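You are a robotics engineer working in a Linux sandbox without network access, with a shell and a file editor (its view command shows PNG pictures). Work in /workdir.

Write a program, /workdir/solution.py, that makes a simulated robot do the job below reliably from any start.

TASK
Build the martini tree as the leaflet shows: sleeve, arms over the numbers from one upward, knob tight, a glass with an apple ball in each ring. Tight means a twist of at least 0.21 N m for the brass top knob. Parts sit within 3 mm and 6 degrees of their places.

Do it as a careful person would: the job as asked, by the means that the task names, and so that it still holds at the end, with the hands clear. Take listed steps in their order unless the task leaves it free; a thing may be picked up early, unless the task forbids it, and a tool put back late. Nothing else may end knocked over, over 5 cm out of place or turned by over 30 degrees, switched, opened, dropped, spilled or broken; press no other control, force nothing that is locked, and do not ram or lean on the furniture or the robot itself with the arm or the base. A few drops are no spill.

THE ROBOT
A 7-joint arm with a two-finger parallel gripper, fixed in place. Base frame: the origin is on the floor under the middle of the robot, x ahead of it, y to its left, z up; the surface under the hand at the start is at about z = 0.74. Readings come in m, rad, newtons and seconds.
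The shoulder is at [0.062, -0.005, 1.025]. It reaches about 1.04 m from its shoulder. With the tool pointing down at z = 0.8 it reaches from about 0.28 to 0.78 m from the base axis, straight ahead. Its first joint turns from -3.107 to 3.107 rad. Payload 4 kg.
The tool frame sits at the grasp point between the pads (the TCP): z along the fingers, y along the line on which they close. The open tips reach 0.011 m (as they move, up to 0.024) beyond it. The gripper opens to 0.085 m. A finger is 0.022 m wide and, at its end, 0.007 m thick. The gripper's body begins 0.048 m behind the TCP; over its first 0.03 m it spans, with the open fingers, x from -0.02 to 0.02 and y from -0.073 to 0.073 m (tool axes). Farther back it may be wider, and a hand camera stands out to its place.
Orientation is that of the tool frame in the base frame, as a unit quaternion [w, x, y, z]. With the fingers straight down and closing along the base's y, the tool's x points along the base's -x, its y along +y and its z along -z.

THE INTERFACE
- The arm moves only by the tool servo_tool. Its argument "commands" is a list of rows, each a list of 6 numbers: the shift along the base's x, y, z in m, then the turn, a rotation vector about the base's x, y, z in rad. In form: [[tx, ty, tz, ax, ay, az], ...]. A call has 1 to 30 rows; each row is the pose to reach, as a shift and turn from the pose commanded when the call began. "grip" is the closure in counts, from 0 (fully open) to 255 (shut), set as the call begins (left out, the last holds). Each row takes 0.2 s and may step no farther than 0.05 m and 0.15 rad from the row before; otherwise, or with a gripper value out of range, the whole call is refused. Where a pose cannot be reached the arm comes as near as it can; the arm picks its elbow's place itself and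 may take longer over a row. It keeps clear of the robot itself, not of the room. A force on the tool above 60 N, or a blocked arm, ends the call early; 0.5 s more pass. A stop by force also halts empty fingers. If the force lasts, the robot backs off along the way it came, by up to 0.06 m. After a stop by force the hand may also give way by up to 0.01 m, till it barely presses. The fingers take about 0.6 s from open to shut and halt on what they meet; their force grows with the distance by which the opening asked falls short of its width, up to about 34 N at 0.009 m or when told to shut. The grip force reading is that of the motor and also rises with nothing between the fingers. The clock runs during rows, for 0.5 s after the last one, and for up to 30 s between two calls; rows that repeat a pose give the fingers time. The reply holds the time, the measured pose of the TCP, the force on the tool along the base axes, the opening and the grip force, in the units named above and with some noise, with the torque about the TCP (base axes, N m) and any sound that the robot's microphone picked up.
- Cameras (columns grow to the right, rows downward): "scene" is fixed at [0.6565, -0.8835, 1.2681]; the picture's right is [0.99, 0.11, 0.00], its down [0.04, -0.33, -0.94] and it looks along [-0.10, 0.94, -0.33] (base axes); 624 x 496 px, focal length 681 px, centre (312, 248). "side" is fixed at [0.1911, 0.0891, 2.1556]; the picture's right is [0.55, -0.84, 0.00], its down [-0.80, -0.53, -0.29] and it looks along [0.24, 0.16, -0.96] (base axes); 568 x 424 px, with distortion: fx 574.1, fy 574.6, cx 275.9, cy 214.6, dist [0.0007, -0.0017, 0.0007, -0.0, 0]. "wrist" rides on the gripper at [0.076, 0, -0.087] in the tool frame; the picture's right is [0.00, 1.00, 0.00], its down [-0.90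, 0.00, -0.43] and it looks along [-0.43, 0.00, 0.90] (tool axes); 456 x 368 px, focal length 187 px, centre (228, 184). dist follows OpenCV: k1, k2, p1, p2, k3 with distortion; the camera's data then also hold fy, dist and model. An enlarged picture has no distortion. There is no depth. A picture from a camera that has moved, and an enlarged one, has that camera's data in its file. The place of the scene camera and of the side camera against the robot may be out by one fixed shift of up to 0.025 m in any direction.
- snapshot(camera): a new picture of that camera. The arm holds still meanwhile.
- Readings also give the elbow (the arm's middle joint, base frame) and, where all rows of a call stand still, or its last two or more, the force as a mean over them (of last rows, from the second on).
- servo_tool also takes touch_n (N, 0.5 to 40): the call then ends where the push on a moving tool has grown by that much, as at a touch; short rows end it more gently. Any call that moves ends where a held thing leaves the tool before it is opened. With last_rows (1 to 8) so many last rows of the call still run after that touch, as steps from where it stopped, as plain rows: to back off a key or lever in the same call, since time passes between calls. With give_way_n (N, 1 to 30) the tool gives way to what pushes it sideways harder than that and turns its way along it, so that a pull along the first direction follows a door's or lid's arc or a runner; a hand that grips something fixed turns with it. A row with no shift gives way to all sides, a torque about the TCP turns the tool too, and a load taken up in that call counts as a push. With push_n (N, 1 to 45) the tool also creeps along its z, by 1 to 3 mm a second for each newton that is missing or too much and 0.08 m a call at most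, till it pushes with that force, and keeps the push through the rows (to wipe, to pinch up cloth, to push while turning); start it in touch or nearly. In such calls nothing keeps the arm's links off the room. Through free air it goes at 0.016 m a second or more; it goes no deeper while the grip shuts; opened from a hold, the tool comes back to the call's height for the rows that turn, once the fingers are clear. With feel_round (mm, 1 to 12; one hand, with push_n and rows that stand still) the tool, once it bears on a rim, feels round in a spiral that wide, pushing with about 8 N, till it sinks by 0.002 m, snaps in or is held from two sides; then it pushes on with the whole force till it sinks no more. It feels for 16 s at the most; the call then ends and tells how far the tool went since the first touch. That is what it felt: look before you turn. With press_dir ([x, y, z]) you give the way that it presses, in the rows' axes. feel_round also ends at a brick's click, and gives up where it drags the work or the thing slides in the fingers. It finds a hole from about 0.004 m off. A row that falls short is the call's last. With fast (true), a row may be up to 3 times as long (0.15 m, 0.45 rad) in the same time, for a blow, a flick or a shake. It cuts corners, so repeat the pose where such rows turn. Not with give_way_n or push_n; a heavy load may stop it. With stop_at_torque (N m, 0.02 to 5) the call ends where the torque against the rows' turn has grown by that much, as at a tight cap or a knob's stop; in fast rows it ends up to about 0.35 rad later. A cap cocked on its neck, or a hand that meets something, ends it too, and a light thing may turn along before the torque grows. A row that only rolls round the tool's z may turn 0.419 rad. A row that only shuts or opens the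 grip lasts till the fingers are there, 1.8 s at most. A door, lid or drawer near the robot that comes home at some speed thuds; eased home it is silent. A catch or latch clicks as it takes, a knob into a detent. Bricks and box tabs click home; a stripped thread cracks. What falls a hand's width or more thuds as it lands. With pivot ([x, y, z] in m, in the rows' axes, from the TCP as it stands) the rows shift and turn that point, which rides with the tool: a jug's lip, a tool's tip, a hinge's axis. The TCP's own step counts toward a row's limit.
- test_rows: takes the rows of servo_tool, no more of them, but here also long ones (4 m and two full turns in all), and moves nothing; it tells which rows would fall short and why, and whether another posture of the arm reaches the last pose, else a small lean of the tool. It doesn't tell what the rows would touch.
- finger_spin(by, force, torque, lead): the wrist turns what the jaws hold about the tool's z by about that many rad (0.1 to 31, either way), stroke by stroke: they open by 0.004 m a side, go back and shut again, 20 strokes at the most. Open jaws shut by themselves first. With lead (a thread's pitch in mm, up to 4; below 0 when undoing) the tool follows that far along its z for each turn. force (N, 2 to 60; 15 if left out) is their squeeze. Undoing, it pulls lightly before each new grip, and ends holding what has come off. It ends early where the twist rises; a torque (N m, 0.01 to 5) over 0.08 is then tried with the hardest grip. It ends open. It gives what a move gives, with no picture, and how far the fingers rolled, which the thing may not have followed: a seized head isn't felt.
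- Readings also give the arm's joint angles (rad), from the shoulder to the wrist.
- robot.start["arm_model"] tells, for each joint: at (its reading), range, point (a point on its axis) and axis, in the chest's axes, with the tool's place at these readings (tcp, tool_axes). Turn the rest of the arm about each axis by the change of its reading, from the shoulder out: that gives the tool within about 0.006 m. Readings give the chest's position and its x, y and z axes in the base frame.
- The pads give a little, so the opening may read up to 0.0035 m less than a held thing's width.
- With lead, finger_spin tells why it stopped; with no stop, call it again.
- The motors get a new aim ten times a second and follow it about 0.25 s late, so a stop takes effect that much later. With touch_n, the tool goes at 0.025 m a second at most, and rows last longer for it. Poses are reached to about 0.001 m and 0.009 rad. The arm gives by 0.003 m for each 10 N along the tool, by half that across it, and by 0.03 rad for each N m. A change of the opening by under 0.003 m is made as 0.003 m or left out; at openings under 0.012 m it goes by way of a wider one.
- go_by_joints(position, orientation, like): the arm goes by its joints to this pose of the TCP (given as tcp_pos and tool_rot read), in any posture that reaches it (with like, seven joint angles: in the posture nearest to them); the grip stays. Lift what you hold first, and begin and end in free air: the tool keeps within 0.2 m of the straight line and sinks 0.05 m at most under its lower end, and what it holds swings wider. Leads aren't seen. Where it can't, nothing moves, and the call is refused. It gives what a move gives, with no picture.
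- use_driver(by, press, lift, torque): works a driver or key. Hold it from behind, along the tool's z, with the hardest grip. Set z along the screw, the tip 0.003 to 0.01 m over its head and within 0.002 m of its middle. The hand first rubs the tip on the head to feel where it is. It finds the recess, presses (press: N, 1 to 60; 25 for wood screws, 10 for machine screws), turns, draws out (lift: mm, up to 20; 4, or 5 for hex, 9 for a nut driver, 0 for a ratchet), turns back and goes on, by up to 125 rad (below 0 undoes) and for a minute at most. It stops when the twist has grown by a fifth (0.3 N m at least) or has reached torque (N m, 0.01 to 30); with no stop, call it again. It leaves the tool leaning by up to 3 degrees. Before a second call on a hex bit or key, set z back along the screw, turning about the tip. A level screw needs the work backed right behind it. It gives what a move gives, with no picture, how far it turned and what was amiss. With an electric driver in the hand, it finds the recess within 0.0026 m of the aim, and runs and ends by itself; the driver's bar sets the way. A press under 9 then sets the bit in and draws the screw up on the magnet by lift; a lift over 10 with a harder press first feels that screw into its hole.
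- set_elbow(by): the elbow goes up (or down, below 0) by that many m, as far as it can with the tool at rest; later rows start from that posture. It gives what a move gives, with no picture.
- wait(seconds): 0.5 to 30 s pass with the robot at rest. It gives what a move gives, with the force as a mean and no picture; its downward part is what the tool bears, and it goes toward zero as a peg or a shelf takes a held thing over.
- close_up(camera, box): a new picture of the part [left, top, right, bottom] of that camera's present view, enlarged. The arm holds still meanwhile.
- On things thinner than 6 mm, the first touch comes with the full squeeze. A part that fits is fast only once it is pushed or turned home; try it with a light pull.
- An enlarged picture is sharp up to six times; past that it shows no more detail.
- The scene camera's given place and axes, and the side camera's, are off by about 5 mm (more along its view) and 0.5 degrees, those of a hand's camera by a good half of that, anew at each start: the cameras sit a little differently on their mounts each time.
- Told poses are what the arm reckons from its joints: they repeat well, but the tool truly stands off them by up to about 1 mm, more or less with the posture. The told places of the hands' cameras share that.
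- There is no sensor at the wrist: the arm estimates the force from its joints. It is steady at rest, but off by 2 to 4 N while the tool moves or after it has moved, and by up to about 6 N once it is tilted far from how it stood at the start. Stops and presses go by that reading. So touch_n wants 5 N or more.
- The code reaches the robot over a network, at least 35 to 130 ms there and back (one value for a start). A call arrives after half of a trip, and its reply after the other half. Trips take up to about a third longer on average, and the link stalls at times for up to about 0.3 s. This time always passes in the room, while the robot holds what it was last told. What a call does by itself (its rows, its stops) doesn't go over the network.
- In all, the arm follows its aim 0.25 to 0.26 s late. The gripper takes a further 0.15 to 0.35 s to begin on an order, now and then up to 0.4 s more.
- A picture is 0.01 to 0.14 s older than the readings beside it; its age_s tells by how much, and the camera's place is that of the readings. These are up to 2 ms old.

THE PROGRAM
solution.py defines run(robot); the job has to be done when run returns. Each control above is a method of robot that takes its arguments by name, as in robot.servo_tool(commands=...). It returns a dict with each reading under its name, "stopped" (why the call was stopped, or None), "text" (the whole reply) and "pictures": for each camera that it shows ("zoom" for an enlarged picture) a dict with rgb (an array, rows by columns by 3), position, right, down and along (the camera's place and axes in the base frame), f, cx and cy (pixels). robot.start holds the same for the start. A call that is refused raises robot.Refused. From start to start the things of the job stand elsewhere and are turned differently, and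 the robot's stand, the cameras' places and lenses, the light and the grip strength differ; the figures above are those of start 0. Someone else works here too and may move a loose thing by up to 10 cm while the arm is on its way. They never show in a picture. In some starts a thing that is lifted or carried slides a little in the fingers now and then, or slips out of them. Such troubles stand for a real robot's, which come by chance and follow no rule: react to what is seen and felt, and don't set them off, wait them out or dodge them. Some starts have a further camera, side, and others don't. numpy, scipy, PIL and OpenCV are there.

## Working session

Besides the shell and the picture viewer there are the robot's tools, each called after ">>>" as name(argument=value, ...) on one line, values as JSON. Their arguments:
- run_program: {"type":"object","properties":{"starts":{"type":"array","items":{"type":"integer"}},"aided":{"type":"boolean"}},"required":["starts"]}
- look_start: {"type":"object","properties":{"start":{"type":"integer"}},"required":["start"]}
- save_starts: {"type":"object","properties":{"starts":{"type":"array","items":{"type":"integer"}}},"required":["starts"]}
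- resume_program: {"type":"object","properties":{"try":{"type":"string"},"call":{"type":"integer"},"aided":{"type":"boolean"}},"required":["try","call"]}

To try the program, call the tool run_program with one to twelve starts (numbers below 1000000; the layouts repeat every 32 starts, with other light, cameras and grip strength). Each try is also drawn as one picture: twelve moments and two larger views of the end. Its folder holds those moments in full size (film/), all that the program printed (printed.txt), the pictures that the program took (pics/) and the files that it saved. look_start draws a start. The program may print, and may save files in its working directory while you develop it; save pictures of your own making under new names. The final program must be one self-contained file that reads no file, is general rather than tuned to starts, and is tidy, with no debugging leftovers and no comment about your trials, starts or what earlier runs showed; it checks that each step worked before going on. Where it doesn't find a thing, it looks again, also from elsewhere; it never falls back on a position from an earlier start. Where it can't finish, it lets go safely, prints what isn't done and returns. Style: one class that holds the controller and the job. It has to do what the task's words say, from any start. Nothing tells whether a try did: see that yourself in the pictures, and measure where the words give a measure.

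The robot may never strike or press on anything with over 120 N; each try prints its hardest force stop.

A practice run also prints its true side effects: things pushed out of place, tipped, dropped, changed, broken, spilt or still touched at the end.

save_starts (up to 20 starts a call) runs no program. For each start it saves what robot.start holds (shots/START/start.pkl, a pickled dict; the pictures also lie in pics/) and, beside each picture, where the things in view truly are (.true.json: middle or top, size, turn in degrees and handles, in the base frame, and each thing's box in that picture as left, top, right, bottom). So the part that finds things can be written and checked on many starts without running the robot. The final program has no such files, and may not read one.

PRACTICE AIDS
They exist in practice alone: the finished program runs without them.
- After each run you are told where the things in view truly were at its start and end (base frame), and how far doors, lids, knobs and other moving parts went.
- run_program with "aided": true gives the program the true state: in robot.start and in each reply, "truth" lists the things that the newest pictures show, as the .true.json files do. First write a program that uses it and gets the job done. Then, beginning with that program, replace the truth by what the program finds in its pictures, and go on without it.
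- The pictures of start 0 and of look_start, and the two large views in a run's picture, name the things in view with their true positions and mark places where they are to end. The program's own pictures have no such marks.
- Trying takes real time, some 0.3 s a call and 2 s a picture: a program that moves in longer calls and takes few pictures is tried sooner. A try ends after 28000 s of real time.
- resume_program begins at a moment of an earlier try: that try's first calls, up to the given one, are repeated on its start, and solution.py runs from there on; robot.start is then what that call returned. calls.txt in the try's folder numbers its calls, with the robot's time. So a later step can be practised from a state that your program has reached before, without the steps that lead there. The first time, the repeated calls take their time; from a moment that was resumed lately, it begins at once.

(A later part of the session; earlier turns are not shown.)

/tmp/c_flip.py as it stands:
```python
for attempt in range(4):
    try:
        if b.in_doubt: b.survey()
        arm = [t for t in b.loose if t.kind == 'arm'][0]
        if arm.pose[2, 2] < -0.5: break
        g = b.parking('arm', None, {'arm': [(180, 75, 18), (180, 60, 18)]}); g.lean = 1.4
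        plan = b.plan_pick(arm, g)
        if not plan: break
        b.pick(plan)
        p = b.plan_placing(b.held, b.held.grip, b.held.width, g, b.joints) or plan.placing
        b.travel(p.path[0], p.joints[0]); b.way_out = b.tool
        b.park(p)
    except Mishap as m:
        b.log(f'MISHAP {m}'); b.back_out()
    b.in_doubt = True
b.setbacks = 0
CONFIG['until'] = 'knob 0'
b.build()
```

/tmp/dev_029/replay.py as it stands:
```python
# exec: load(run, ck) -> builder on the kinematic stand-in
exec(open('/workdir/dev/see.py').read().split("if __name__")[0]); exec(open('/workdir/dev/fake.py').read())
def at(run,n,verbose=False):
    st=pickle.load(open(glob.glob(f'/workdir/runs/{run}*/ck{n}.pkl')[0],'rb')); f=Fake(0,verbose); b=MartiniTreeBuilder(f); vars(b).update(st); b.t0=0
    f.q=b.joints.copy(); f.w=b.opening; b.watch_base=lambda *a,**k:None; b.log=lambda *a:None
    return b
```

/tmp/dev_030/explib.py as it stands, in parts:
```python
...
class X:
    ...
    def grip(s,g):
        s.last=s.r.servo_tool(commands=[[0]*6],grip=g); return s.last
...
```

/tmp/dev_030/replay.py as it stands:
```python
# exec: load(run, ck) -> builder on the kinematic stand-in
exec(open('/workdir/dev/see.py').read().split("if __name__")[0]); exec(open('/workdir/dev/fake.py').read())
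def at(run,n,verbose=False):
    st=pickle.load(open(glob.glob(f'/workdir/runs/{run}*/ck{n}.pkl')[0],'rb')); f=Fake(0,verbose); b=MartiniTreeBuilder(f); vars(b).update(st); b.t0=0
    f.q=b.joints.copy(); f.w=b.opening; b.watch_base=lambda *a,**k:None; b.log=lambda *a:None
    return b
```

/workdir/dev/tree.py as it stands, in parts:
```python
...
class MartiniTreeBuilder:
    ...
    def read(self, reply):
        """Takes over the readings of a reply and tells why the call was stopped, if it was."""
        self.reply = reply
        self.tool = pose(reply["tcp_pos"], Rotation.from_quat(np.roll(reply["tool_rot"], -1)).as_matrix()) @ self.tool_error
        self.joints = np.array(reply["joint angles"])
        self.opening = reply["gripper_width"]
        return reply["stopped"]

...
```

```bash
cd /workdir && dev/lg 036_start16 270 900 220 | grep -v WATCH | cut -c1-200
```

```text
 275 415.0 PICK arm at [394.5 211.9 755.1] cost 4.7 lean 36 to turn
 282 430.6 sv [0. 0. 0. 0. 0. 0.] {'grip': 138} -> p[393.6 155.1 864.2] F[-0.3 0.9 1.2] w39.6/0
 285 431.4 SEE 46 arm 0.83 d[ 0.9 -0.1 0.4] r[0.1 0.4 0. ] at[395.4 164.3 747.4] tilt 0.3
 286 431.4 sv [ 1.6 0.2 -54.8 2.1 9.7 -4.7] {'touch_n': 8} -> p[395.1 155.7 809. ] F[ 0.4 -0.4 1.6] w39.6/0
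 288 435.1 SEE 47 arm 0.86 d[-0. -0.2 0.1] r[-0. 0.2 -0. ] at[395.4 164.1 747.5] tilt 0.4
 289 435.1 sv [ 0.3 -0.3 -24.8 -1.1 2.6 1. ] {'touch_n': 8} -> p[394.7 155.5 784. ] F[ 0.1 -1.1 0.5] w39.6/0
 290 437.5 sv [0. 0. 0. 0. 0. 0.] {'grip': 255} -> p[395. 155.5 784.1] F[-0.2 -1.3 0.5] w27.5/44
 291 438.7 sv [-0.9 0.2 79.7 1.1 -0.9 -2.4] {} -> p[394.1 155.5 864.3] F[ 0.8 0.2 -2.3] w27.5/45
 292 440.9 SEE 48 arm(held) 0.92 d[0.9 0.2 0.2] r[-0.2 -0.1 0.7] at[395.5 164.4 827.9] tilt 0.2
 294 448.4 go_by_joints REFUSED it found no way there; nothing moved from [-0.36, 0.23, 0.02, 1.79, 2.39, -0.22, -0.53] like [-0.65, 0.41, 0.0, 1.82, 1.54, 0.97, 0.99]
 294 448.4 go_by_joints REFUSED it found no way there; nothing moved from [-0.36, 0.23, 0.02, 1.79, 2.39, -0.22, -0.53] like [-0.5, 0.32, 0.01, 1.8, 1.97, 0.38, 0.23]
 301 459.7 SEE 49 arm(held) 0.87 d[-0.2 -1.6 -1.5] r[0.1 0.4 0.3] at[ 340.3 -572.5 906.4] tilt 105.1
 302 459.7 sv [ 0.3 1.3 -59.5 -0. -9.3 -2.7] {'touch_n': 6} -> p[ 345.7 -533.1 848.1] F[ 1.6 -0.1 0.4] w27.5/45
 303 463.4 sv [0. 0. 0. 0. 0. 0.] {'grip': 138} -> p[ 345.9 -532.5 847.1] F[ 1.7 -0.1 -0.8] w39.6/0
 304 464.6 sv [10.3 63.8 26.1 -1.4 0.3 1.5] {} -> p[ 356. -468.9 873.4] F[ 1.5 -1.8 -2.3] w39.6/0
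 305 466.6 SEE 50 arm -0.00 NOT THERE d[0. 0. 0.] r[0. 0. 0.] at[ 340.4 -571.9 847.6] tilt 105.1
 305 466.6 SEE 51 arm 0.03 NOT THERE d[0. 0. 0.] r[0. 0. 0.] at[ 340.4 -571.9 847.6] tilt 105.1
 305 466.6 MISHAP the arm is not where it was let go
 307 468.7 sv [ 0.2 0.4 -0.1 1.9 -0.2 0. ] {'touch_n': 20} -> p[ 356.1 -467.9 873.4] F[ 1.2 -2. -2.5] w39.6/0
 320 492.6 SEE 52 base 0.83 d[0.7 0. 0. ] r[-0. -0. 0.] at[489.7 -44.8 739.5] tilt 0.1
 320 492.6 SEE 53 arm 0.78 d[ 0.5 -0.1 -0.2] r[-0. -0.1 0.4] at[489.6 -45.1 823.9] tilt 0.2
 320 492.6 SEE 54 arm 0.83 d[-0.1 -0.9 -0. ] r[-0. 0. 0.4] at[489.5 -45.4 850.7] tilt 0.5
 320 492.6 SEE 55 arm 0.82 d[ 0.4 -0.5 0.1] r[-0.1 -0. -0.2] at[489.7 -45.3 878.7] tilt 0.5
 320 492.6 SEE 56 arm 0.78 d[-0.2 -0.4 -0.4] r[0.1 0.4 0.3] at[489.7 -45. 907.3] tilt 0.5
 320 492.6 SEE 57 arm 0.12 NOT THERE d[0. 0. 0.] r[0. 0. 0.] at[489.5 -44.8 936. ] tilt 0.1
 383 548.7 STOCK 12 g0.69[ 501. -292. 797.]<0 g0.67[ 580. -338. 798.]<1 g0.66[ 499. -383. 798.]<0 g0.65[ 416. -291. 797.]<0 g0.60[ 682. -422. 790.]<1 b0.88[ 301. -412. 748.]<1 b0.79[ 431. -347. 757.]<
 383 548.7 CHECKPOINT ck383 STEP arm 4 
 383 548.7 PICK arm at [ 343.7 -553.4 750.5] cost 7.5 lean -120 to turn
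 388 589.3 sv [0. 0. 0. 0. 0. 0.] {'grip': 138} -> p[ 353.7 -495.4 854.5] F[ 3.4 -0.8 -1.1] w39.6/0
 391 590.1 SEE 58 arm 0.88 d[-1.1 0.9 1.7] r[-0.3 0.2 0. ] at[ 349.8 -508.1 769.7] tilt 168.5
 392 590.1 sv [ -1.4 0.9 -53.4 -8.6 5.2 1.8] {'touch_n': 8} -> p[ 351.7 -494.5 801.4] F[ 1.3 -0.4 0.3] w39.6/0
 394 593.8 SEE 59 arm 0.89 d[-0.3 -0.1 0.3] r[ 0.1 -0. 0. ] at[ 349.5 -508.2 770.1] tilt 168.4
 395 593.8 sv [ -0.1 -0.1 -24.7 2.6 0.8 0.2] {'touch_n': 8} -> p[ 352.4 -494.9 776.5] F[1.5 0.8 0.3] w39.6/0
 396 596.2 sv [0. 0. 0. 0. 0. 0.] {'grip': 255} -> p[ 352.4 -494.9 776.7] F[1.4 0.9 0.6] w27.5/45
 397 597.4 sv [ 0.2 -0.2 80. -1.7 3.8 -1. ] {} -> p[ 352.1 -494.8 856.8] F[ 1.9 -0.1 -3.6] w27.5/44
 398 599.8 SEE 60 arm(held) 0.91 d[0.2 0.2 0.4] r[0. 0.1 0.1] at[ 349.5 -507.9 850.6] tilt 168.3
 398 599.8 CHECKPOINT ck398 STEP arm 4 held arm
 399 604.7 go_by_joints REFUSED it found no way there; nothing moved from [-0.7, 0.29, -0.02, 1.49, -2.28, -1.07, 1.75] like [-0.28, 0.35, 0.0, 1.35, -1.33, 0.24, -0.18]
 400 608.4 go_by_joints REFUSED it found no way there; nothing moved from [-0.49, 0.32, -0.01, 1.42, -1.8, -0.41, 0.78] like [-0.28, 0.35, 0.0, 1.35, -1.33, 0.24, -0.18]
 407 621.7 SEE 61 arm(held) 0.88 d[-0.3 -1.9 0.6] r[-0. -0.2 0. ] at[485.4 339. 890.9] tilt 55.0
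 408 621.7 sv [ 0.3 2.1 -63.2 -0.8 0. 4.1] {'touch_n': 6} -> p[488.7 332. 837.5] F[-0.7 -0.4 3.1] w27.5/44
 409 625.5 sv [ 0. 1.5 7.2 -355.5 -70.7 11.5] {} -> p[488.7 334.1 845. ] F[-1.1 -0.2 0.5] w27.5/45
 410 627.4 sv [ -0.5 4.3 5.7 -355.9 -73.5 11.6] {} -> p[488.1 338.4 851.5] F[-0.7 -0.7 2.7] w27.5/45
 411 629.3 sv [ -1. 5.9 4. -359.2 -73.7 6.9] {} -> p[487.6 344.2 856.1] F[-0.6 1.5 1. ] w27.5/44
 412 631.1 sv [ -0.9 6.7 1.9 -354.3 -70. 9.5] {} -> p[486.8 351.3 859.1] F[-0.1 -0.2 4.7] w27.5/45
 413 632.9 sv [ -1.1 7.3 -0.2 -357.2 -70.5 5.2] {} -> p[490.6 340.4 864.3] F[ 1.4 1.9 -1.9] w27.5/45 STOP row 2: the arm was blocked (hand on something outside); the commanded pose is now the measured
 413 632.9 TEXT the wrist leant on something, up to 62 N | hardest press of base, trunk or arm so far: 58 N | stops so far: 1 | stopped in row 2: the arm was blocked (hand on something outside); the c
 413 633.9 MISHAP stopped in row 2: the arm was blocked (hand on something outside); the commanded pose is now the measured one
 415 635.0 sv [ -3.1 -8.8 37.3 1468.1 273. -19.5] {'touch_n': 8} -> p[488.5 332. 900.9] F[-0.9 0.2 -2.6] w27.5/44
 415 635.0 TEXT the wrist leant on something, up to 7 N | hardest press of base, trunk or arm so far: 58 N | stops so far: 1
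 415 639.6 CHECKPOINT ck415 STEP arm 4 held arm
 416 639.6 TEXT hardest press of base, trunk or arm so far: 58 N | stops so far: 1
 418 642.0 TEXT hardest press of base, trunk or arm so far: 58 N | stops so far: 1
 420 645.5 SEE 62 arm(held) 0.05 NOT THERE d[0. 0. 0.] r[0. 0. 0.] at[519.2 30.3 996.3] tilt 0.3
 420 645.5 SEE 63 arm(held) 0.60 d[-1.6 -4.1 0.3] r[-20.1 7.6 2.7] at[517.6 26.2 996.6] tilt 21.2
 420 645.5 MISHAP the arm has slid in the fingers
 422 648.8 sv [0. 0. 0. 0. 0. 0.] {'touch_n': 8} -> p[ 514. 11.5 1022.2] F[-0.7 0.5 -0.8] w27.5/45
 422 648.8 TEXT hardest press of base, trunk or arm so far: 58 N | stops so far: 1
 422 650.0 CHECKPOINT ck422 STEP arm 4 held arm
 424 650.0 TEXT hardest press of base, trunk or arm so far: 58 N | stops so far: 1
 426 653.3 SEE 64 arm(held) 0.70 d[-1.4 -0.2 0.2] r[0.6 1.5 2. ] at[521.5 28.5 996.9] tilt 1.8
 428 653.3 SEE 65 base 0.78 d[-0.5 1. 0. ] r[-0. -0. 0.] at[489.2 -43.8 739.5] tilt 0.1
 429 653.3 sv [-33.7 -71.8 -0.3 -12.8 -28.9 -32.4] {} -> p[ 481.3 -65.8 1014.6] F[ 0.1 0.4 -0.2] w27.5/45
 429 653.3 TEXT hardest press of base, trunk or arm so far: 58 N | stops so far: 1
 430 656.0 SEE 66 arm(held) 0.70 d[-2.4 1.3 0.1] r[ 0.1 0.3 -1.9] at[486.1 -43. 996.3] tilt 0.3
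 431 656.0 sv [ 3.1 -1.3 -32.6 -0.3 -5.6 32.5] {'touch_n': 6} -> p[484. -66.6 991.6] F[-0.7 -0.8 0.7] w27.5/45 STOP row 4: 
 431 656.0 TEXT hardest press of base, trunk or arm so far: 58 N | stops so far: 1 | stopped in row 4: 
 432 658.5 SEE 67 arm(held) 0.72 d[-0.2 0. 0.1] r[0.2 0.1 1.5] at[488.2 -43.5 973.6] tilt 0.3
 433 658.5 sv [ 0.4 -0.1 -28.5 -5.7 0.6 -21. ] {'touch_n': 5} -> p[484. -66.8 991.6] F[-0.6 -0.8 1.1] w27.5/45 STOP row 2: 
 433 658.5 TEXT hardest press of base, trunk or arm so far: 58 N | stops so far: 1 | stopped in row 2: 
 434 660.0 sv [ 0.4 -0.5 -9.5 -3.9 2.9 -22.6] {'touch_n': 6} -> p[483.8 -66.6 991.6] F[-0.5 -0.4 0.4] w27.5/45 STOP row 1: 
 434 660.0 TEXT hardest press of base, trunk or arm so far: 58 N | stops so far: 1 | stopped in row 1: 
 435 661.1 SEE 68 arm(held) 0.64 d[ 0.1 -0.1 0.2] r[0.2 0.3 0. ] at[488.3 -43.7 973.8] tilt 0.5
 436 661.1 sv [ 0.4 -0.6 -28.6 -8.7 -1.4 -14. ] {'touch_n': 5} -> p[483.8 -66.7 991.6] F[-0.4 -0.6 0.3] w27.5/45 STOP row 2: 
 436 661.1 TEXT hardest press of base, trunk or arm so far: 58 N | stops so far: 1 | stopped in row 2: 
 437 662.6 sv [ 0.9 1. -9.6 -8.7 -1.4 -14. ] {'touch_n': 6} -> p[483.7 -66.6 991.6] F[-0.5 -1. 0.7] w27.5/45 STOP row 1: 
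 437 662.6 TEXT hardest press of base, trunk or arm so far: 58 N | stops so far: 1 | stopped in row 1: 
 438 663.7 SEE 69 arm(held) 0.72 d[-1.2 0.6 0.1] r[0.1 0.4 0.4] at[487. -43.1 973.8] tilt 0.6
 439 663.7 sv [ 2. 0.4 -28.6 -10. -4.3 -22. ] {'touch_n': 5} -> p[483.7 -66.9 991.6] F[-0.8 -0.7 0.5] w27.5/45 STOP row 2: 
 439 663.7 TEXT hardest press of base, trunk or arm so far: 58 N | stops so far: 1 | stopped in row 2: 
 440 665.2 sv [ 0.2 -0.4 -9.6 -10.9 -13.2 -20.3] {'touch_n': 6} -> p[483.5 -67. 991.6] F[-1.1 -0.6 1.1] w27.5/45 STOP row 1: 
 440 665.2 TEXT hardest press of base, trunk or arm so far: 58 N | stops so far: 1 | stopped in row 1: 
 441 666.3 SEE 70 arm(held) 0.73 d[ 0.9 -0.6 -0.1] r[-0. -0.3 1. ] at[487.8 -44.3 973.6] tilt 0.2
 442 666.3 sv [ -0.8 0.4 -28.6 -2.6 -2.6 -33.7] {'touch_n': 5} -> p[483.7 -66.9 991.7] F[-0.7 -0.2 0.7] w27.5/45 STOP row 2: 
 442 666.3 TEXT hardest press of base, trunk or arm so far: 58 N | stops so far: 1 | stopped in row 2: 
 443 667.8 sv [ 1.4 -0.2 -9.7 -4.6 -11.1 -35.2] {'touch_n': 6} -> p[483.3 -66.8 991.7] F[-2.1 -1. 1.1] w27.5/44 STOP row 1: 
 443 667.8 TEXT hardest press of base, trunk or arm so far: 58 N | stops so far: 1 | stopped in row 1: 
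 444 668.9 SEE 71 arm(held) 0.72 d[ 0. -0.2 -0.4] r[-0.2 -0. -0.2] at[487.7 -44.1 973.4] tilt 0.3
 445 668.9 sv [ 1.9 -0.2 -28.3 -5.5 -3.7 -27.5] {'touch_n': 5} -> p[483.2 -67.2 991.6] F[-1.9 -1.6 1.1] w27.5/44 STOP row 3: 
 445 668.9 TEXT hardest press of base, trunk or arm so far: 58 N | stops so far: 1 | stopped in row 3: 
 446 670.5 sv [ 0.3 2.5 -9.2 -5.5 -3.7 -27.5] {'touch_n': 6} -> p[483. -67. 991.6] F[-1.9 -1.2 0.2] w27.5/44 STOP row 1: 
 446 670.5 TEXT hardest press of base, trunk or arm so far: 58 N | stops so far: 1 | stopped in row 1: 
 447 671.6 SEE 72 arm(held) 0.71 d[-0. -0.4 0.3] r[0.2 0.2 0. ] at[487.4 -44.8 973.7] tilt 0.6
 448 671.6 sv [ 0.5 2.7 -28.5 -8.9 -5.2 -24.5] {'touch_n': 5} -> p[483.1 -67.1 991.6] F[-1.6 -1.6 -0.3] w27.5/45 STOP row 2: 
 448 671.6 TEXT hardest press of base, trunk or arm so far: 58 N | stops so far: 1 | stopped in row 2: 
 449 673.1 sv [ 0.1 -0.2 -9.5 -9.8 -3.7 -24. ] {'touch_n': 6} -> p[482.9 -67. 991.7] F[-1.2 -0.9 -0.6] w27.5/44 STOP row 1: 
 449 673.1 TEXT hardest press of base, trunk or arm so far: 58 N | stops so far: 1 | stopped in row 1: 
 450 674.2 SEE 73 arm(held) 0.70 d[-0.2 -0.2 -0.3] r[-0.1 -0. 0. ] at[487.4 -45.1 973.4] tilt 0.2
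 451 674.2 sv [ 0.4 -0.1 -28.4 -3.5 -1.9 -16.6] {'touch_n': 5} -> p[483.2 -66.5 991.8] F[-1.9 -1. -0.2] w27.5/44 STOP row 2: 
 451 674.2 TEXT hardest press of base, trunk or arm so far: 58 N | stops so far: 1 | stopped in row 2: 
 452 675.7 sv [ 2.6 1.6 -9.4 -3.6 -9.3 -27.2] {'touch_n': 6} -> p[484. -66.7 991.8] F[-1. -1.4 -0.5] w27.5/45 STOP row 1: 
 452 675.7 TEXT hardest press of base, trunk or arm so far: 58 N | stops so far: 1 | stopped in row 1: 
 453 676.8 SEE 74 arm(held) 0.68 d[-0.3 -0.2 0.1] r[0.2 0.3 0. ] at[488.1 -44.9 973.6] tilt 0.6
 454 676.8 sv [ 2. 2. -28.5 -8.2 -7.1 -23.8] {'touch_n': 5} -> p[484. -66.8 991.8] F[-1.1 -0.7 0.7] w27.5/45 STOP row 3: 
 454 676.8 TEXT hardest press of base, trunk or arm so far: 58 N | stops so far: 1 | stopped in row 3: 
 454 678.3 MISHAP the arm does not go in
 456 679.4 sv [-2.2 1.4 23. 6.2 13.1 -8. ] {'touch_n': 8} -> p[ 481.3 -65.8 1014.6] F[-1. 0.2 -1.6] w27.5/45
 456 679.4 TEXT hardest press of base, trunk or arm so far: 58 N | stops so far: 1
 456 681.9 CHECKPOINT ck456 STEP arm 4 held arm
 457 681.9 TEXT hardest press of base, trunk or arm so far: 58 N | stops so far: 1
 458 683.3 TEXT hardest press of base, trunk or arm so far: 58 N | stops so far: 1
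 458 687.3 go_by_joints REFUSED it found no way there; nothing moved from [-0.74, 0.45, -0.01, 1.78, -1.13, 0.41, -0.21] like [-0.68, 0.61, -0.0, 1.89, -1.75, -0.73, 0.92]
 458 687.3 go_by_joints REFUSED it found no way there; nothing moved from [-0.74, 0.45, -0.01, 1.78, -1.13, 0.41, -0.21] like [-0.71, 0.53, -0.0, 1.84, -1.44, -0.16, 0.35]
 459 687.3 TEXT hardest press of base, trunk or arm so far: 58 N | stops so far: 1
 460 689.2 TEXT hardest press of base, trunk or arm so far: 58 N | stops so far: 1
 461 690.9 TEXT hardest press of base, trunk or arm so far: 58 N | stops so far: 1
 463 694.0 TEXT hardest press of base, trunk or arm so far: 58 N | stops so far: 1
 465 696.8 sv [ -1.6 1. -84.7 5.5 11.5 2.3] {'touch_n': 6} -> p[ 353.8 -496.6 859.4] F[ 2.4 -0.5 -0.7] w27.5/45 STOP row 1: 
 465 696.8 TEXT hardest press of base, trunk or arm so far: 58 N | stops so far: 1 | stopped in row 1: 
 466 697.8 sv [0. 0. 0. 0. 0. 0.] {'grip': 138} -> p[ 353.6 -495.9 859.3] F[ 2. 0.8 -2.1] w39.3/0
 466 697.8 TEXT hardest press of base, trunk or arm so far: 58 N | stops so far: 1
 467 699.0 sv [ 9.2 51.2 46.9 0. 0. 0. ] {} -> p[ 361.8 -444.1 906.3] F[ 0.7 -0.2 -2.6] w39.3/0
 467 699.0 TEXT hardest press of base, trunk or arm so far: 58 N | stops so far: 1
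 467 701.1 MISHAP found no place for the arm
 469 702.2 sv [ 0.3 0. 0.2 0.6 0.1 -2.6] {'touch_n': 20} -> p[ 363. -444.4 905.8] F[ 0.6 -0.1 -2.5] w39.3/0
 469 702.2 TEXT hardest press of base, trunk or arm so far: 58 N | stops so far: 1
 469 703.2 CHECKPOINT ck469 STEP arm 4 
 470 703.2 TEXT hardest press of base, trunk or arm so far: 58 N | stops so far: 1
 472 707.7 TEXT hardest press of base, trunk or arm so far: 58 N | stops so far: 1
 476 713.2 TEXT hardest press of base, trunk or arm so far: 58 N | stops so far: 1
 480 718.4 TEXT hardest press of base, trunk or arm so far: 58 N | stops so far: 1
 482 728.2 SEE 75 base 0.82 d[ 0.6 -0.9 0. ] r[-0. -0. 0.] at[489.8 -44.7 739.5] tilt 0.1
 482 728.2 SEE 76 arm 0.80 d[ 0.2 0.1 -0.2] r[-0. -0.1 0.2] at[489.9 -44.8 823.8] tilt 0.3
 482 728.2 SEE 77 arm 0.83 d[-0. -0.1 0. ] r[-0. 0. 0.2] at[489.6 -45.4 850.7] tilt 0.4
 482 728.2 SEE 78 arm 0.84 d[ 0.1 -0.1 0. ] r[-0. 0. 0.4] at[489.8 -45.2 878.7] tilt 0.5
 482 728.2 SEE 79 arm 0.78 d[ 0. -0.1 -0.2] r[0.1 0.2 0. ] at[489.7 -45. 907.1] tilt 0.7
 482 728.2 SEE 80 arm 0.14 NOT THERE d[0. 0. 0.] r[0. 0. 0.] at[489.5 -44.7 936. ] tilt 0.1
 484 728.2 TEXT hardest press of base, trunk or arm so far: 58 N | stops so far: 1
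 493 744.3 TEXT hardest press of base, trunk or arm so far: 58 N | stops so far: 1
 502 751.3 TEXT hardest press of base, trunk or arm so far: 58 N | stops so far: 1
 511 760.2 TEXT hardest press of base, trunk or arm so far: 58 N | stops so far: 1
 520 764.8 TEXT hardest press of base, trunk or arm so far: 58 N | stops so far: 1
 529 772.7 TEXT hardest press of base, trunk or arm so far: 58 N | stops so far: 1
 538 790.6 TEXT hardest press of base, trunk or arm so far: 58 N | stops so far: 1
 545 799.1 STOCK 12 g0.74[ 499. -383. 798.]<0 g0.71[ 416. -291. 798.]<0 g0.70[ 501. -292. 798.]<0 g0.67[ 579. -338. 798.]<1 g0.63[ 682. -421. 790.]<1 b0.91[ 374. -387. 759.]<7 b0.87[ 309. -251. 750.]<
 545 799.1 CHECKPOINT ck545 STEP arm 4 
 545 799.1 PICK arm at [ 359.2 -469.5 756.4] cost 10.8 lean -132 to park
 547 799.1 TEXT hardest press of base, trunk or arm so far: 58 N | stops so far: 1
 549 835.5 sv [0. 0. 0. 0. 0. 0.] {'grip': 138} -> p[ 381.2 -430.2 862.7] F[0.5 0.4 0.8] w39.3/0
 549 835.5 TEXT hardest press of base, trunk or arm so far: 58 N | stops so far: 1
< truncated lines 151-294 >
...press of base, trunk or arm so far: 59 N | stops so far: 3
 724 1112.1 CHECKPOINT ck724 STEP arm 4 held arm
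 725 1112.1 TEXT hardest press of base, trunk or arm so far: 59 N | stops so far: 3
 726 1113.6 TEXT hardest press of base, trunk or arm so far: 59 N | stops so far: 3
 728 1116.1 TEXT hardest press of base, trunk or arm so far: 59 N | stops so far: 3
 730 1118.5 SEE 105 arm(held) 0.17 NOT THERE d[0. 0. 0.] r[0. 0. 0.] at[517.9 29.6 996.4] tilt 0.1
 730 1118.5 SEE 106 arm(held) 0.78 d[-0.6 -4.9 -3.6] r[-22.1 8.4 -1.3] at[517.3 24.7 992.9] tilt 23.6
 730 1118.5 MISHAP the arm has slid in the fingers
 732 1121.9 sv [0. 0. 0. 0. 0. 0.] {'touch_n': 8} -> p[ 512. 2.6 1020.8] F[-0.7 1. -0.7] w27.5/45
 732 1121.9 TEXT hardest press of base, trunk or arm so far: 59 N | stops so far: 3
 732 1122.9 CHECKPOINT ck732 STEP arm 4 held arm
 734 1122.9 TEXT hardest press of base, trunk or arm so far: 59 N | stops so far: 3
 736 1126.4 SEE 107 arm(held) 0.81 d[-0.4 0.1 0.7] r[-0.1 -0. -0.7] at[516. 30.7 996.9] tilt 0.1
 738 1126.4 SEE 108 base 0.75 d[-0.5 2.9 0. ] r[-0. 0. -0.] at[489.2 -42.1 739.5] tilt 0.1
 739 1126.4 sv [-26.7 -72.8 -0.4 -2.4 -2.2 11.7] {} -> p[ 481.7 -73.6 1012.3] F[-0.6 1.3 0.5] w27.5/45
 739 1126.4 TEXT hardest press of base, trunk or arm so far: 59 N | stops so far: 3
 740 1129.1 SEE 109 arm(held) 0.80 d[ 0.1 -0.3 -0.2] r[-0.1 0. -0.6] at[489.4 -42.8 996.1] tilt 0.2
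 741 1129.1 sv [ 0.2 0.3 -32.3 1.6 -0.6 13. ] {'touch_n': 6} -> p[481.9 -73.5 991. ] F[ 0.8 -0.4 1.6] w27.5/45 STOP row 4: 
 741 1129.1 TEXT hardest press of base, trunk or arm so far: 59 N | stops so far: 3 | stopped in row 4: 
 742 1131.5 SEE 110 arm(held) 0.74 d[-0.2 0.2 0. ] r[ 0.1 0.1 -1.4] at[489.2 -42.5 974.9] tilt 0.2
 743 1131.5 sv [ 0.8 0.2 -29.9 0.2 1.5 31.6] {'touch_n': 5} -> p[481.9 -73.6 990.9] F[ 0.7 -0.1 0.6] w27.5/45 STOP row 3: 
 743 1131.5 TEXT hardest press of base, trunk or arm so far: 59 N | stops so far: 3 | stopped in row 3: 
 744 1133.0 sv [ 0.9 -0.4 -10.8 -3.2 3.5 25.7] {'touch_n': 6} -> p[482.2 -73.5 991.1] F[-0.1 -0.1 -0.1] w27.5/45 STOP row 2: 
 744 1133.0 TEXT hardest press of base, trunk or arm so far: 59 N | stops so far: 3 | stopped in row 2: 
 745 1134.2 SEE 111 arm(held) 0.73 d[-0.1 -0.1 -0.2] r[-0. -0.1 -0.6] at[489. -42.5 974.7] tilt 0.6
 746 1134.2 sv [ 1. -0.5 -29.8 3.1 8.3 26.7] {'touch_n': 5} -> p[481.9 -73.6 991.1] F[ 0.5 -0.2 0.7] w27.5/45 STOP row 2: 
 746 1134.2 TEXT hardest press of base, trunk or arm so far: 59 N | stops so far: 3 | stopped in row 2: 
 747 1135.7 sv [ 1.8 1.1 -10.8 3.4 0.9 16.1] {'touch_n': 6} -> p[482.1 -73.8 991.1] F[ 0.5 -0.7 0.3] w27.5/45 STOP row 2: 
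 747 1135.7 TEXT hardest press of base, trunk or arm so far: 59 N | stops so far: 3 | stopped in row 2: 
 748 1136.8 SEE 112 arm(held) 0.73 d[ 0. 0.1 -0. ] r[ 0. -0. 0.] at[488.1 -42.5 974.7] tilt 0.2
 749 1136.8 sv [ 1.6 1.2 -29.8 2.9 0.4 5.7] {'touch_n': 5} -> p[482. -74. 991.] F[ 0.2 -0.2 0.4] w27.5/44 STOP row 3: 
 749 1136.8 TEXT hardest press of base, trunk or arm so far: 59 N | stops so far: 3 | stopped in row 3: 
 750 1138.4 sv [ -0.1 0.3 -10.7 2.9 0.4 5.7] {'touch_n': 6} -> p[482. -74. 991.] F[-0.5 -0.3 -0.1] w27.5/45 STOP row 2: 
 750 1138.4 TEXT hardest press of base, trunk or arm so far: 59 N | stops so far: 3 | stopped in row 2: 
 751 1139.5 SEE 113 arm(held) 0.75 d[-2.4 0.9 0.1] r[0.1 0.2 0. ] at[485.6 -41.9 974.7] tilt 0.1
 752 1139.5 sv [ 2.3 -0.5 -29.8 1.6 -2.3 5.1] {'touch_n': 5} -> p[482.1 -74.4 990.8] F[-0.8 0.7 -0.3] w27.5/44 STOP row 3: 
 752 1139.5 TEXT hardest press of base, trunk or arm so far: 59 N | stops so far: 3 | stopped in row 3: 
 753 1141.1 sv [ 4.6 -0.6 -10.5 1.7 -1.2 8.9] {'touch_n': 6} -> p[482.5 -73.5 990.7] F[-0.9 0.1 -0.7] w27.5/45 STOP row 2: 
 753 1141.1 TEXT hardest press of base, trunk or arm so far: 59 N | stops so far: 3 | stopped in row 2: 
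 754 1142.2 SEE 114 arm(held) 0.75 d[-0.1 -0.4 0.4] r[-0.1 0.1 0.1] at[485.9 -41.6 975. ] tilt 0.3
 755 1142.2 sv [ 4.2 -1.1 -29.9 -5.6 0.7 -2.1] {'touch_n': 5} -> p[482.5 -73.8 990.6] F[-1.1 -0.4 0. ] w27.5/45 STOP row 3: 
 755 1142.2 TEXT hardest press of base, trunk or arm so far: 59 N | stops so far: 3 | stopped in row 3: 
 756 1143.7 sv [ 2.6 1.4 -10.8 -5.6 0.7 -2.1] {'touch_n': 6} -> p[482.5 -73.7 990.6] F[-1.2 -0.7 -0.2] w27.5/45 STOP row 2: 
 756 1143.7 TEXT hardest press of base, trunk or arm so far: 59 N | stops so far: 3 | stopped in row 2: 
 757 1144.8 SEE 115 arm(held) 0.73 d[-0.1 0. 0. ] r[-0. -0. 0.7] at[485.9 -41.7 975. ] tilt 0.4
 758 1144.8 sv [ 2.3 1.3 -29.8 -6.3 3.3 -15.3] {'touch_n': 5} -> p[482.6 -73.5 990.9] F[-1.4 -0.4 0.1] w27.5/44 STOP row 2: 
 758 1144.8 TEXT hardest press of base, trunk or arm so far: 59 N | stops so far: 3 | stopped in row 2: 
 759 1146.4 sv [ 1.8 -2. -11.1 3.8 -5.9 -16.2] {'touch_n': 6} -> p[482.5 -73.6 990.7] F[-1.3 -0.2 0.1] w27.5/44 STOP row 2: 
 759 1146.4 TEXT hardest press of base, trunk or arm so far: 59 N | stops so far: 3 | stopped in row 2: 
 760 1147.5 SEE 116 arm(held) 0.74 d[-0.4 -0.2 -0.4] r[ 0.1 -0.1 -0.3] at[485.6 -41.9 974.6] tilt 0.3
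 761 1147.5 sv [ 2.5 -1.6 -29.5 -2.8 3.8 -4.1] {'touch_n': 5} -> p[482.4 -73.8 990.7] F[-1.4 -0.6 0.6] w27.5/44 STOP row 3: 
 761 1147.5 TEXT hardest press of base, trunk or arm so far: 59 N | stops so far: 3 | stopped in row 3: 
 762 1149.0 sv [ 5.1 0.8 -10.5 -2. 4.4 -5.5] {'touch_n': 6} -> p[482.6 -73.7 990.6] F[-1.3 -0.8 0.1] w27.5/45 STOP row 2: 
 762 1149.0 TEXT hardest press of base, trunk or arm so far: 59 N | stops so far: 3 | stopped in row 2: 
 763 1150.1 SEE 117 arm(held) 0.72 d[-0.1 0.1 -0.1] r[-0.1 0.1 0.4] at[485.7 -41.9 974.5] tilt 0.3
 764 1150.1 sv [ 4.8 0.6 -29.3 -5.9 0.4 -5.1] {'touch_n': 5} -> p[482.6 -73.6 990.8] F[-1. -0.4 0.5] w27.5/44 STOP row 2: 
 764 1150.1 TEXT hardest press of base, trunk or arm so far: 59 N | stops so far: 3 | stopped in row 2: 
 764 1151.7 MISHAP the arm does not go in
 766 1152.8 sv [ -0.4 0.4 21.6 0.3 0.9 -33.6] {'touch_n': 8} -> p[ 481.6 -73.3 1012. ] F[-0.2 -0.7 -2.3] w27.5/45
 766 1152.8 TEXT hardest press of base, trunk or arm so far: 59 N | stops so far: 3
 766 1154.5 CHECKPOINT ck766 STEP arm 4 held arm
 767 1154.5 TEXT hardest press of base, trunk or arm so far: 59 N | stops so far: 3
 768 1156.8 TEXT hardest press of base, trunk or arm so far: 59 N | stops so far: 3
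 768 1161.2 go_by_joints REFUSED it found no way there; nothing moved from [-0.71, 0.26, 0.03, 1.69, -1.01, 0.68, -0.31] like [-0.71, 0.21, 0.0, 2.19, -1.28, -0.6, 0.84]
 769 1161.2 TEXT hardest press of base, trunk or arm so far: 59 N | stops so far: 3
 770 1163.9 TEXT hardest press of base, trunk or arm so far: 59 N | stops so far: 3
 772 1166.5 TEXT hardest press of base, trunk or arm so far: 59 N | stops so far: 3
 774 1171.0 sv [ -1.6 0.7 -80.6 -2.2 2.8 -3.3] {'touch_n': 6} -> p[ 337.2 -460.7 849.8] F[ 1.1 -0.8 1.2] w27.5/45 STOP row 1: 
 774 1171.0 TEXT hardest press of base, trunk or arm so far: 59 N | stops so far: 3 | stopped in row 1: 
 775 1172.2 sv [0. 0. 0. 0. 0. 0.] {'grip': 138} -> p[ 337.2 -460.7 849.7] F[ 1. -1. 1.] w39.3/0
 775 1172.2 TEXT hardest press of base, trunk or arm so far: 59 N | stops so far: 3
 776 1173.4 sv [-10.9 59.9 34.5 0. 0. 0. ] {} -> p[ 325.6 -401.2 884.3] F[ 2.9 -1.1 -3.3] w39.3/0
 776 1173.4 TEXT hardest press of base, trunk or arm so far: 59 N | stops so far: 3
 776 1175.4 MISHAP found no place for the arm
 778 1176.5 sv [ 0.2 0.1 0.3 -1.7 -0.8 0.8] {'touch_n': 20} -> p[ 325.7 -400. 884.2] F[ 3. -1.3 -3.3] w39.6/0
 778 1176.5 TEXT hardest press of base, trunk or arm so far: 59 N | stops so far: 3
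 778 1177.5 CHECKPOINT ck778 STEP arm 4 
 779 1177.5 TEXT hardest press of base, trunk or arm so far: 59 N | stops so far: 3
 780 1179.4 TEXT hardest press of base, trunk or arm so far: 59 N | stops so far: 3
 781 1184.5 TEXT hardest press of base, trunk or arm so far: 59 N | stops so far: 3
 783 1189.0 TEXT hardest press of base, trunk or arm so far: 59 N | stops so far: 3
 787 1191.6 TEXT hardest press of base, trunk or arm so far: 59 N | stops so far: 3
 791 1197.2 TEXT hardest press of base, trunk or arm so far: 59 N | stops so far: 3
 793 1207.4 SEE 118 base 0.82 d[ 0.6 -2.6 0. ] r[-0. -0. 0.] at[489.8 -44.7 739.5] tilt 0.1
 793 1207.4 SEE 119 arm 0.81 d[ 0.1 -0.2 0. ] r[ 0. -0. 0.4] at[490. -44.7 823.7] tilt 0.3
 793 1207.4 SEE 120 arm 0.85 d[ 0. -0.2 0.1] r[-0.1 0.1 0.4] at[489.6 -45.6 850.8] tilt 0.3
 793 1207.4 SEE 121 arm 0.85 d[-0. -0.3 0.1] r[-0. -0. 0.4] at[489.8 -45.2 878.9] tilt 0.5
 793 1207.4 SEE 122 arm 0.78 d[ 0. -0.3 0.1] r[0. 0. 0.3] at[489.7 -44.9 907.2] tilt 0.9
 793 1207.4 SEE 123 arm 0.15 NOT THERE d[0. 0. 0.] r[0. 0. 0.] at[489.5 -44.7 936. ] tilt 0.1
 795 1207.4 TEXT hardest press of base, trunk or arm so far: 59 N | stops so far: 3
 804 1222.5 TEXT hardest press of base, trunk or arm so far: 59 N | stops so far: 3
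 813 1229.4 TEXT hardest press of base, trunk or arm so far: 59 N | stops so far: 3
 822 1238.7 TEXT hardest press of base, trunk or arm so far: 59 N | stops so far: 3
 831 1244.7 TEXT hardest press of base, trunk or arm so far: 59 N | stops so far: 3
 840 1251.3 TEXT hardest press of base, trunk or arm so far: 59 N | stops so far: 3
 849 1256.5 TEXT hardest press of base, trunk or arm so far: 59 N | stops so far: 3
 856 1260.8 STOCK 12 g0.72[ 416. -290. 797.]<0 g0.70[ 501. -292. 797.]<0 g0.70[ 579. -339. 797.]<0 g0.70[ 499. -383. 798.]<1 g0.64[ 682. -422. 790.]<1 b0.88[ 374. -387. 758.]<1 b0.86[ 301. -412. 749.]
 856 1260.8 CHECKPOINT ck856 STEP arm 4 
 856 1260.8 PICK arm at [ 336.2 -485.4 750.3] cost 12.2 lean -120 to turn
 858 1260.8 TEXT hardest press of base, trunk or arm so far: 59 N | stops so far: 3
 860 1296.9 sv [0. 0. 0. 0. 0. 0.] {'grip': 138} -> p[ 315.7 -431.4 854.1] F[ 3. 0.2 -1.2] w39.3/0
 860 1296.9 TEXT hardest press of base, trunk or arm so far: 59 N | stops so far: 3
 863 1297.7 SEE 124 arm 0.88 d[-0.8 0.2 2.1] r[-0. -0.3 -0.1] at[ 313.8 -445.8 769.8] tilt 168.6
 864 1297.7 sv [ -3.5 -0.5 -53. -5.5 -4.9 -0.3] {'touch_n': 8} -> p[ 312. -431.6 800.9] F[2.4 0.9 0.3] w39.3/0
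 864 1297.7 TEXT hardest press of base, trunk or arm so far: 59 N | stops so far: 3
 866 1301.4 SEE 125 arm 0.87 d[-0. 0.4 0.7] r[ 0.1 0.1 -0. ] at[ 313.7 -445.4 770.5] tilt 168.4
 867 1301.4 sv [ -1.2 -0. -24.2 2.8 2.9 -0.3] {'touch_n': 8} -> p[ 310.5 -431.4 777. ] F[ 1. -0.3 0.3] w39.3/0
 867 1301.4 TEXT hardest press of base, trunk or arm so far: 59 N | stops so far: 3
 868 1303.8 sv [0. 0. 0. 0. 0. 0.] {'grip': 255} -> p[ 311.8 -431.4 776.7] F[ 0.8 -0.2 -1.3] w27.5/44
 868 1303.8 TEXT hardest press of base, trunk or arm so far: 59 N | stops so far: 3
 869 1305.0 sv [ 3.8 1.3 80. -3.5 -2.9 1. ] {} -> p[ 315.1 -430.8 857.6] F[ 2.6 0.3 -3.2] w27.5/45
 869 1305.0 TEXT hardest press of base, trunk or arm so far: 59 N | stops so far: 3
 870 1307.2 SEE 126 arm(held) 0.86 d[ 0.2 -0.2 -0.5] r[-0.1 0. -0.3] at[ 317.3 -445. 850.9] tilt 168.7
 870 1307.2 CHECKPOINT ck870 STEP arm 4 held arm
 871 1307.2 TEXT hardest press of base, trunk or arm so far: 59 N | stops so far: 3
 871 1312.9 go_by_joints REFUSED it found no way there; nothing moved from [-0.79, 0.08, -0.02, 2.11, -1.95, -0.48, 1.62] like [-0.26, 0.34, 0.0, 1.68, -1.34, 0.68, 0.08]
 871 1312.9 go_by_joints REFUSED it found no way there; nothing moved from [-0.79, 0.08, -0.02, 2.11, -1.95, -0.48, 1.62] like [-0.53, 0.21, -0.01, 1.89, -1.65, 0.1, 0.85]
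 872 1312.9 TEXT hardest press of base, trunk or arm so far: 59 N | stops so far: 3
 873 1315.1 TEXT hardest press of base, trunk or arm so far: 59 N | stops so far: 3
 873 1317.1 go_by_joints REFUSED it found no way there; nothing moved from [-0.5, 0.21, 0.02, 1.9, -1.71, 0.11, 0.91] like [-0.26, 0.34, 0.0, 1.68, -1.34, 0.68, 0.08]
 874 1317.1 TEXT hardest press of base, trunk or arm so far: 59 N | stops so far: 3
 875 1319.0 TEXT hardest press of base, trunk or arm so far: 59 N | stops so far: 3
 876 1321.0 TEXT hardest press of base, trunk or arm so far: 59 N | stops so far: 3
 878 1325.8 TEXT hardest press of base, trunk or arm so far: 59 N | stops so far: 3
 880 1328.9 SEE 127 arm(held) 0.83 d[ 1.2 -1.6 1. ] r[ 0.1 0.1 -0.3] at[378. 343.5 890.7] tilt 54.9
 881 1328.9 sv [ -1.4 1.6 -63. -1.4 -1.1 1.6] {'touch_n': 6} -> p[385.6 338.8 837.4] F[-0.4 -1.3 4. ] w27.5/45
 881 1328.9 TEXT hardest press of base, trunk or arm so far: 59 N | stops so far: 3
 882 1332.7 sv [ 0.2 1.9 7.6 -270.8 -223.5 76.5] {} -> p[385.9 341.3 845. ] F[ 0.1 -0.5 0.5] w27.5/45
 882 1332.7 TEXT hardest press of base, trunk or arm so far: 59 N | stops so far: 3
 883 1334.5 sv [ -1.6 4.1 6. -274.6 -226.8 74.7] {} -> p[384.4 345.1 851.6] F[ 0.4 -1. 1.1] w27.5/45
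 883 1334.5 TEXT hardest press of base, trunk or arm so far: 59 N | stops so far: 3
 884 1336.3 sv [ -3.1 5. 4.3 -275.5 -224.1 75.4] {} -> p[380.9 350.7 856.1] F[ 1. -0.1 1.7] w27.5/45
 884 1336.3 TEXT hardest press of base, trunk or arm so far: 59 N | stops so far: 3
 885 1338.2 sv [ -4.4 5.8 1.7 -272.1 -226.9 78.7] {} -> p[388.1 345.2 863.4] F[-1.3 0.5 -2.8] w27.5/45
 885 1338.2 TEXT the wrist leant on something, up to 47 N | hardest press of base, trunk or arm so far: 59 N | stops so far: 3
 886 1340.0 sv [ -5.9 8.7 4.5 -276.4 -226.7 78. ] {} -> p[390.7 336.6 868.7] F[ 1.6 1.3 -2.3] w27.5/45 STOP row 2: the arm was blocked (hand on something outside); the commanded pose is now the measur
 886 1340.0 TEXT the wrist leant on something, up to 66 N | hardest press of base, trunk or arm so far: 66 N | stops so far: 4 | stopped in row 2: the arm was blocked (hand on something outside); the 
 886 1340.9 MISHAP stopped in row 2: the arm was blocked (hand on something outside); the commanded pose is now the measured one
 888 1342.0 sv [ -4.2 2.2 32.2 1135.6 900.3 -263.7] {'touch_n': 8} -> p[390.4 339.8 866.5] F[ 1.7 0.2 -2.1] w27.5/45 STOP row 2: the arm was blocked; the commanded pose is now the measured one
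 888 1342.0 TEXT the wrist leant on something, up to 51 N | hardest press of base, trunk or arm so far: 66 N | stops so far: 5 | stopped in row 2: the arm was blocked; the commanded pose is now the me
 889 1343.0 sv [0. 0. 0. 0. 0. 0.] {'grip': 138} -> p[390.2 339.8 866.5] F[ 1.5 0.4 -1.5] w39.3/0
 889 1343.0 TEXT hardest press of base, trunk or arm so far: 66 N | stops so far: 5
 890 1344.2 sv [-2.9 25.2 65.2 0. 0. 0. ] {} -> p[389. 336.7 871.9] F[ 1.8 0. -0.7] w39.3/0 STOP row 3: the arm was blocked (hand on something outside); the commanded pose is now the measured one
 890 1344.2 TEXT the wrist leant on something, up to 29 N | hardest press of base, trunk or arm so far: 66 N | stops so far: 6 | stopped in row 3: the arm was blocked (hand on something outside); the 
 890 1345.2 CHECKPOINT ck890 STEP arm 4 
 892 1345.2 TEXT the wrist leant on something, up to 6 N | hardest press of base, trunk or arm so far: 66 N | stops so far: 6
 896 1356.7 TEXT hardest press of base, trunk or arm so far: 66 N | stops so far: 6
 900 1361.9 TEXT hardest press of base, trunk or arm so far: 66 N | stops so far: 6
```

```bash
cd /workdir && export OMP_NUM_THREADS=1; cat dev/lg; grep -E "^ *(431|433|465|774) .*servo_tool" runs/036_start16/log.txt | cut -c1-330; python - <<'EOF'
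exec(open('/workdir/dev/replay.py').read())
for ck in (422,456,469,732,766):
    b=at('036_start16',ck); print(ck,b.joints.round(2), b.held and b.held.grip.round(3)[:3].tolist())
EOF
python dev/see.py 036_start16 66-69 2>&1 | tail -1; grep -n "" runs/036_start16/calls.txt | sed -n '428,436p;463,467p' | cut -c1-260
```

```text
#!/bin/bash
awk -v a=$2 -v b=$3 '$1>=a && $1<=b' /workdir/runs/$1/log.txt | grep -v "WATCH\|TEXT stopped\|close_up\|go_by_joints \[" | sed 's/STOP stopped in row/STOP row/; s/the force on the tool changed.*//; s/ T\[[^]]*\]//; s/servo_tool/sv/; s/ real .*//; s/  */ /g' | cut -c1-${4:-170}
 431  656.0   servo_tool [  3.1  -1.3 -32.6  -0.3  -5.6  32.5] {'touch_n': 6} -> p[484.  -66.6 991.6] F[-0.7 -0.8  0.7] T[  0.  16. -33.] w27.5/45 STOP stopped in row 4: the force on the tool changed by as much as was asked; the commanded pose now lies on the row's line, as far along as the tool got
 433  658.5   servo_tool [  0.4  -0.1 -28.5  -5.7   0.6 -21. ] {'touch_n': 5} -> p[484.  -66.8 991.6] F[-0.6 -0.8  1.1] T[-11.  18. -32.] w27.5/45 STOP stopped in row 2: the force on the tool changed by as much as was asked; the commanded pose now lies on the row's line, as far along as the tool got
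 465  696.8   servo_tool [ -1.6   1.  -84.7   5.5  11.5   2.3] {'touch_n': 6} -> p[ 353.8 -496.6  859.4] F[ 2.4 -0.5 -0.7] T[-17.  37. -20.] w27.5/45 STOP stopped in row 1: the force on the tool changed by as much as was asked; the commanded pose now lies on the row's line, as far along as the tool got
 774 1171.0   servo_tool [ -1.6   0.7 -80.6  -2.2   2.8  -3.3] {'touch_n': 6} -> p[ 337.2 -460.7  849.8] F[ 1.1 -0.8  1.2] T[16. 11.  6.] w27.5/45 STOP stopped in row 1: the force on the tool changed by as much as was asked; the commanded pose now lies on the row's line, as far along as the tool got
422 [-0.39  0.34  0.02  1.74 -0.71  1.18 -1.23] [[-0.529, 0.016, -0.848, 0.004], [0.014, 1.0, 0.01, 0.002], [0.848, -0.007, -0.529, 0.028]]
456 [-0.74  0.48  0.07  1.85 -0.98  1.41 -0.74] [[-0.532, -0.002, -0.847, 0.005], [0.065, 0.997, -0.043, 0.006], [0.844, -0.078, -0.53, 0.026]]
469 [-0.57  0.59 -0.01  1.97 -1.76 -0.78  0.81] None
732 [-0.37  0.34  0.02  1.7  -0.64  1.2  -1.28] [[-0.541, -0.038, -0.84, -0.003], [-0.064, 0.998, -0.004, 0.003], [0.839, 0.052, -0.542, 0.034]]
766 [-0.73  0.56  0.04  1.71 -0.89  1.5  -0.76] [[-0.538, -0.064, -0.84, -0.002], [-0.107, 0.994, -0.007, 0.006], [0.836, 0.086, -0.542, 0.034]]
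428:428 654.0 s close_up
429:429 656.0 s servo_tool
430:430 656.1 s close_up
431:431 658.5 s servo_tool
432:432 658.6 s close_up
433:433 660.0 s servo_tool
434:434 661.1 s servo_tool
435:435 661.2 s close_up
436:436 662.6 s servo_tool
463:463 695.7 s go_by_joints
464:464 696.8 s wait
465:465 697.8 s servo_tool
466:466 699.0 s servo_tool
467:467 701.1 s servo_tool
```

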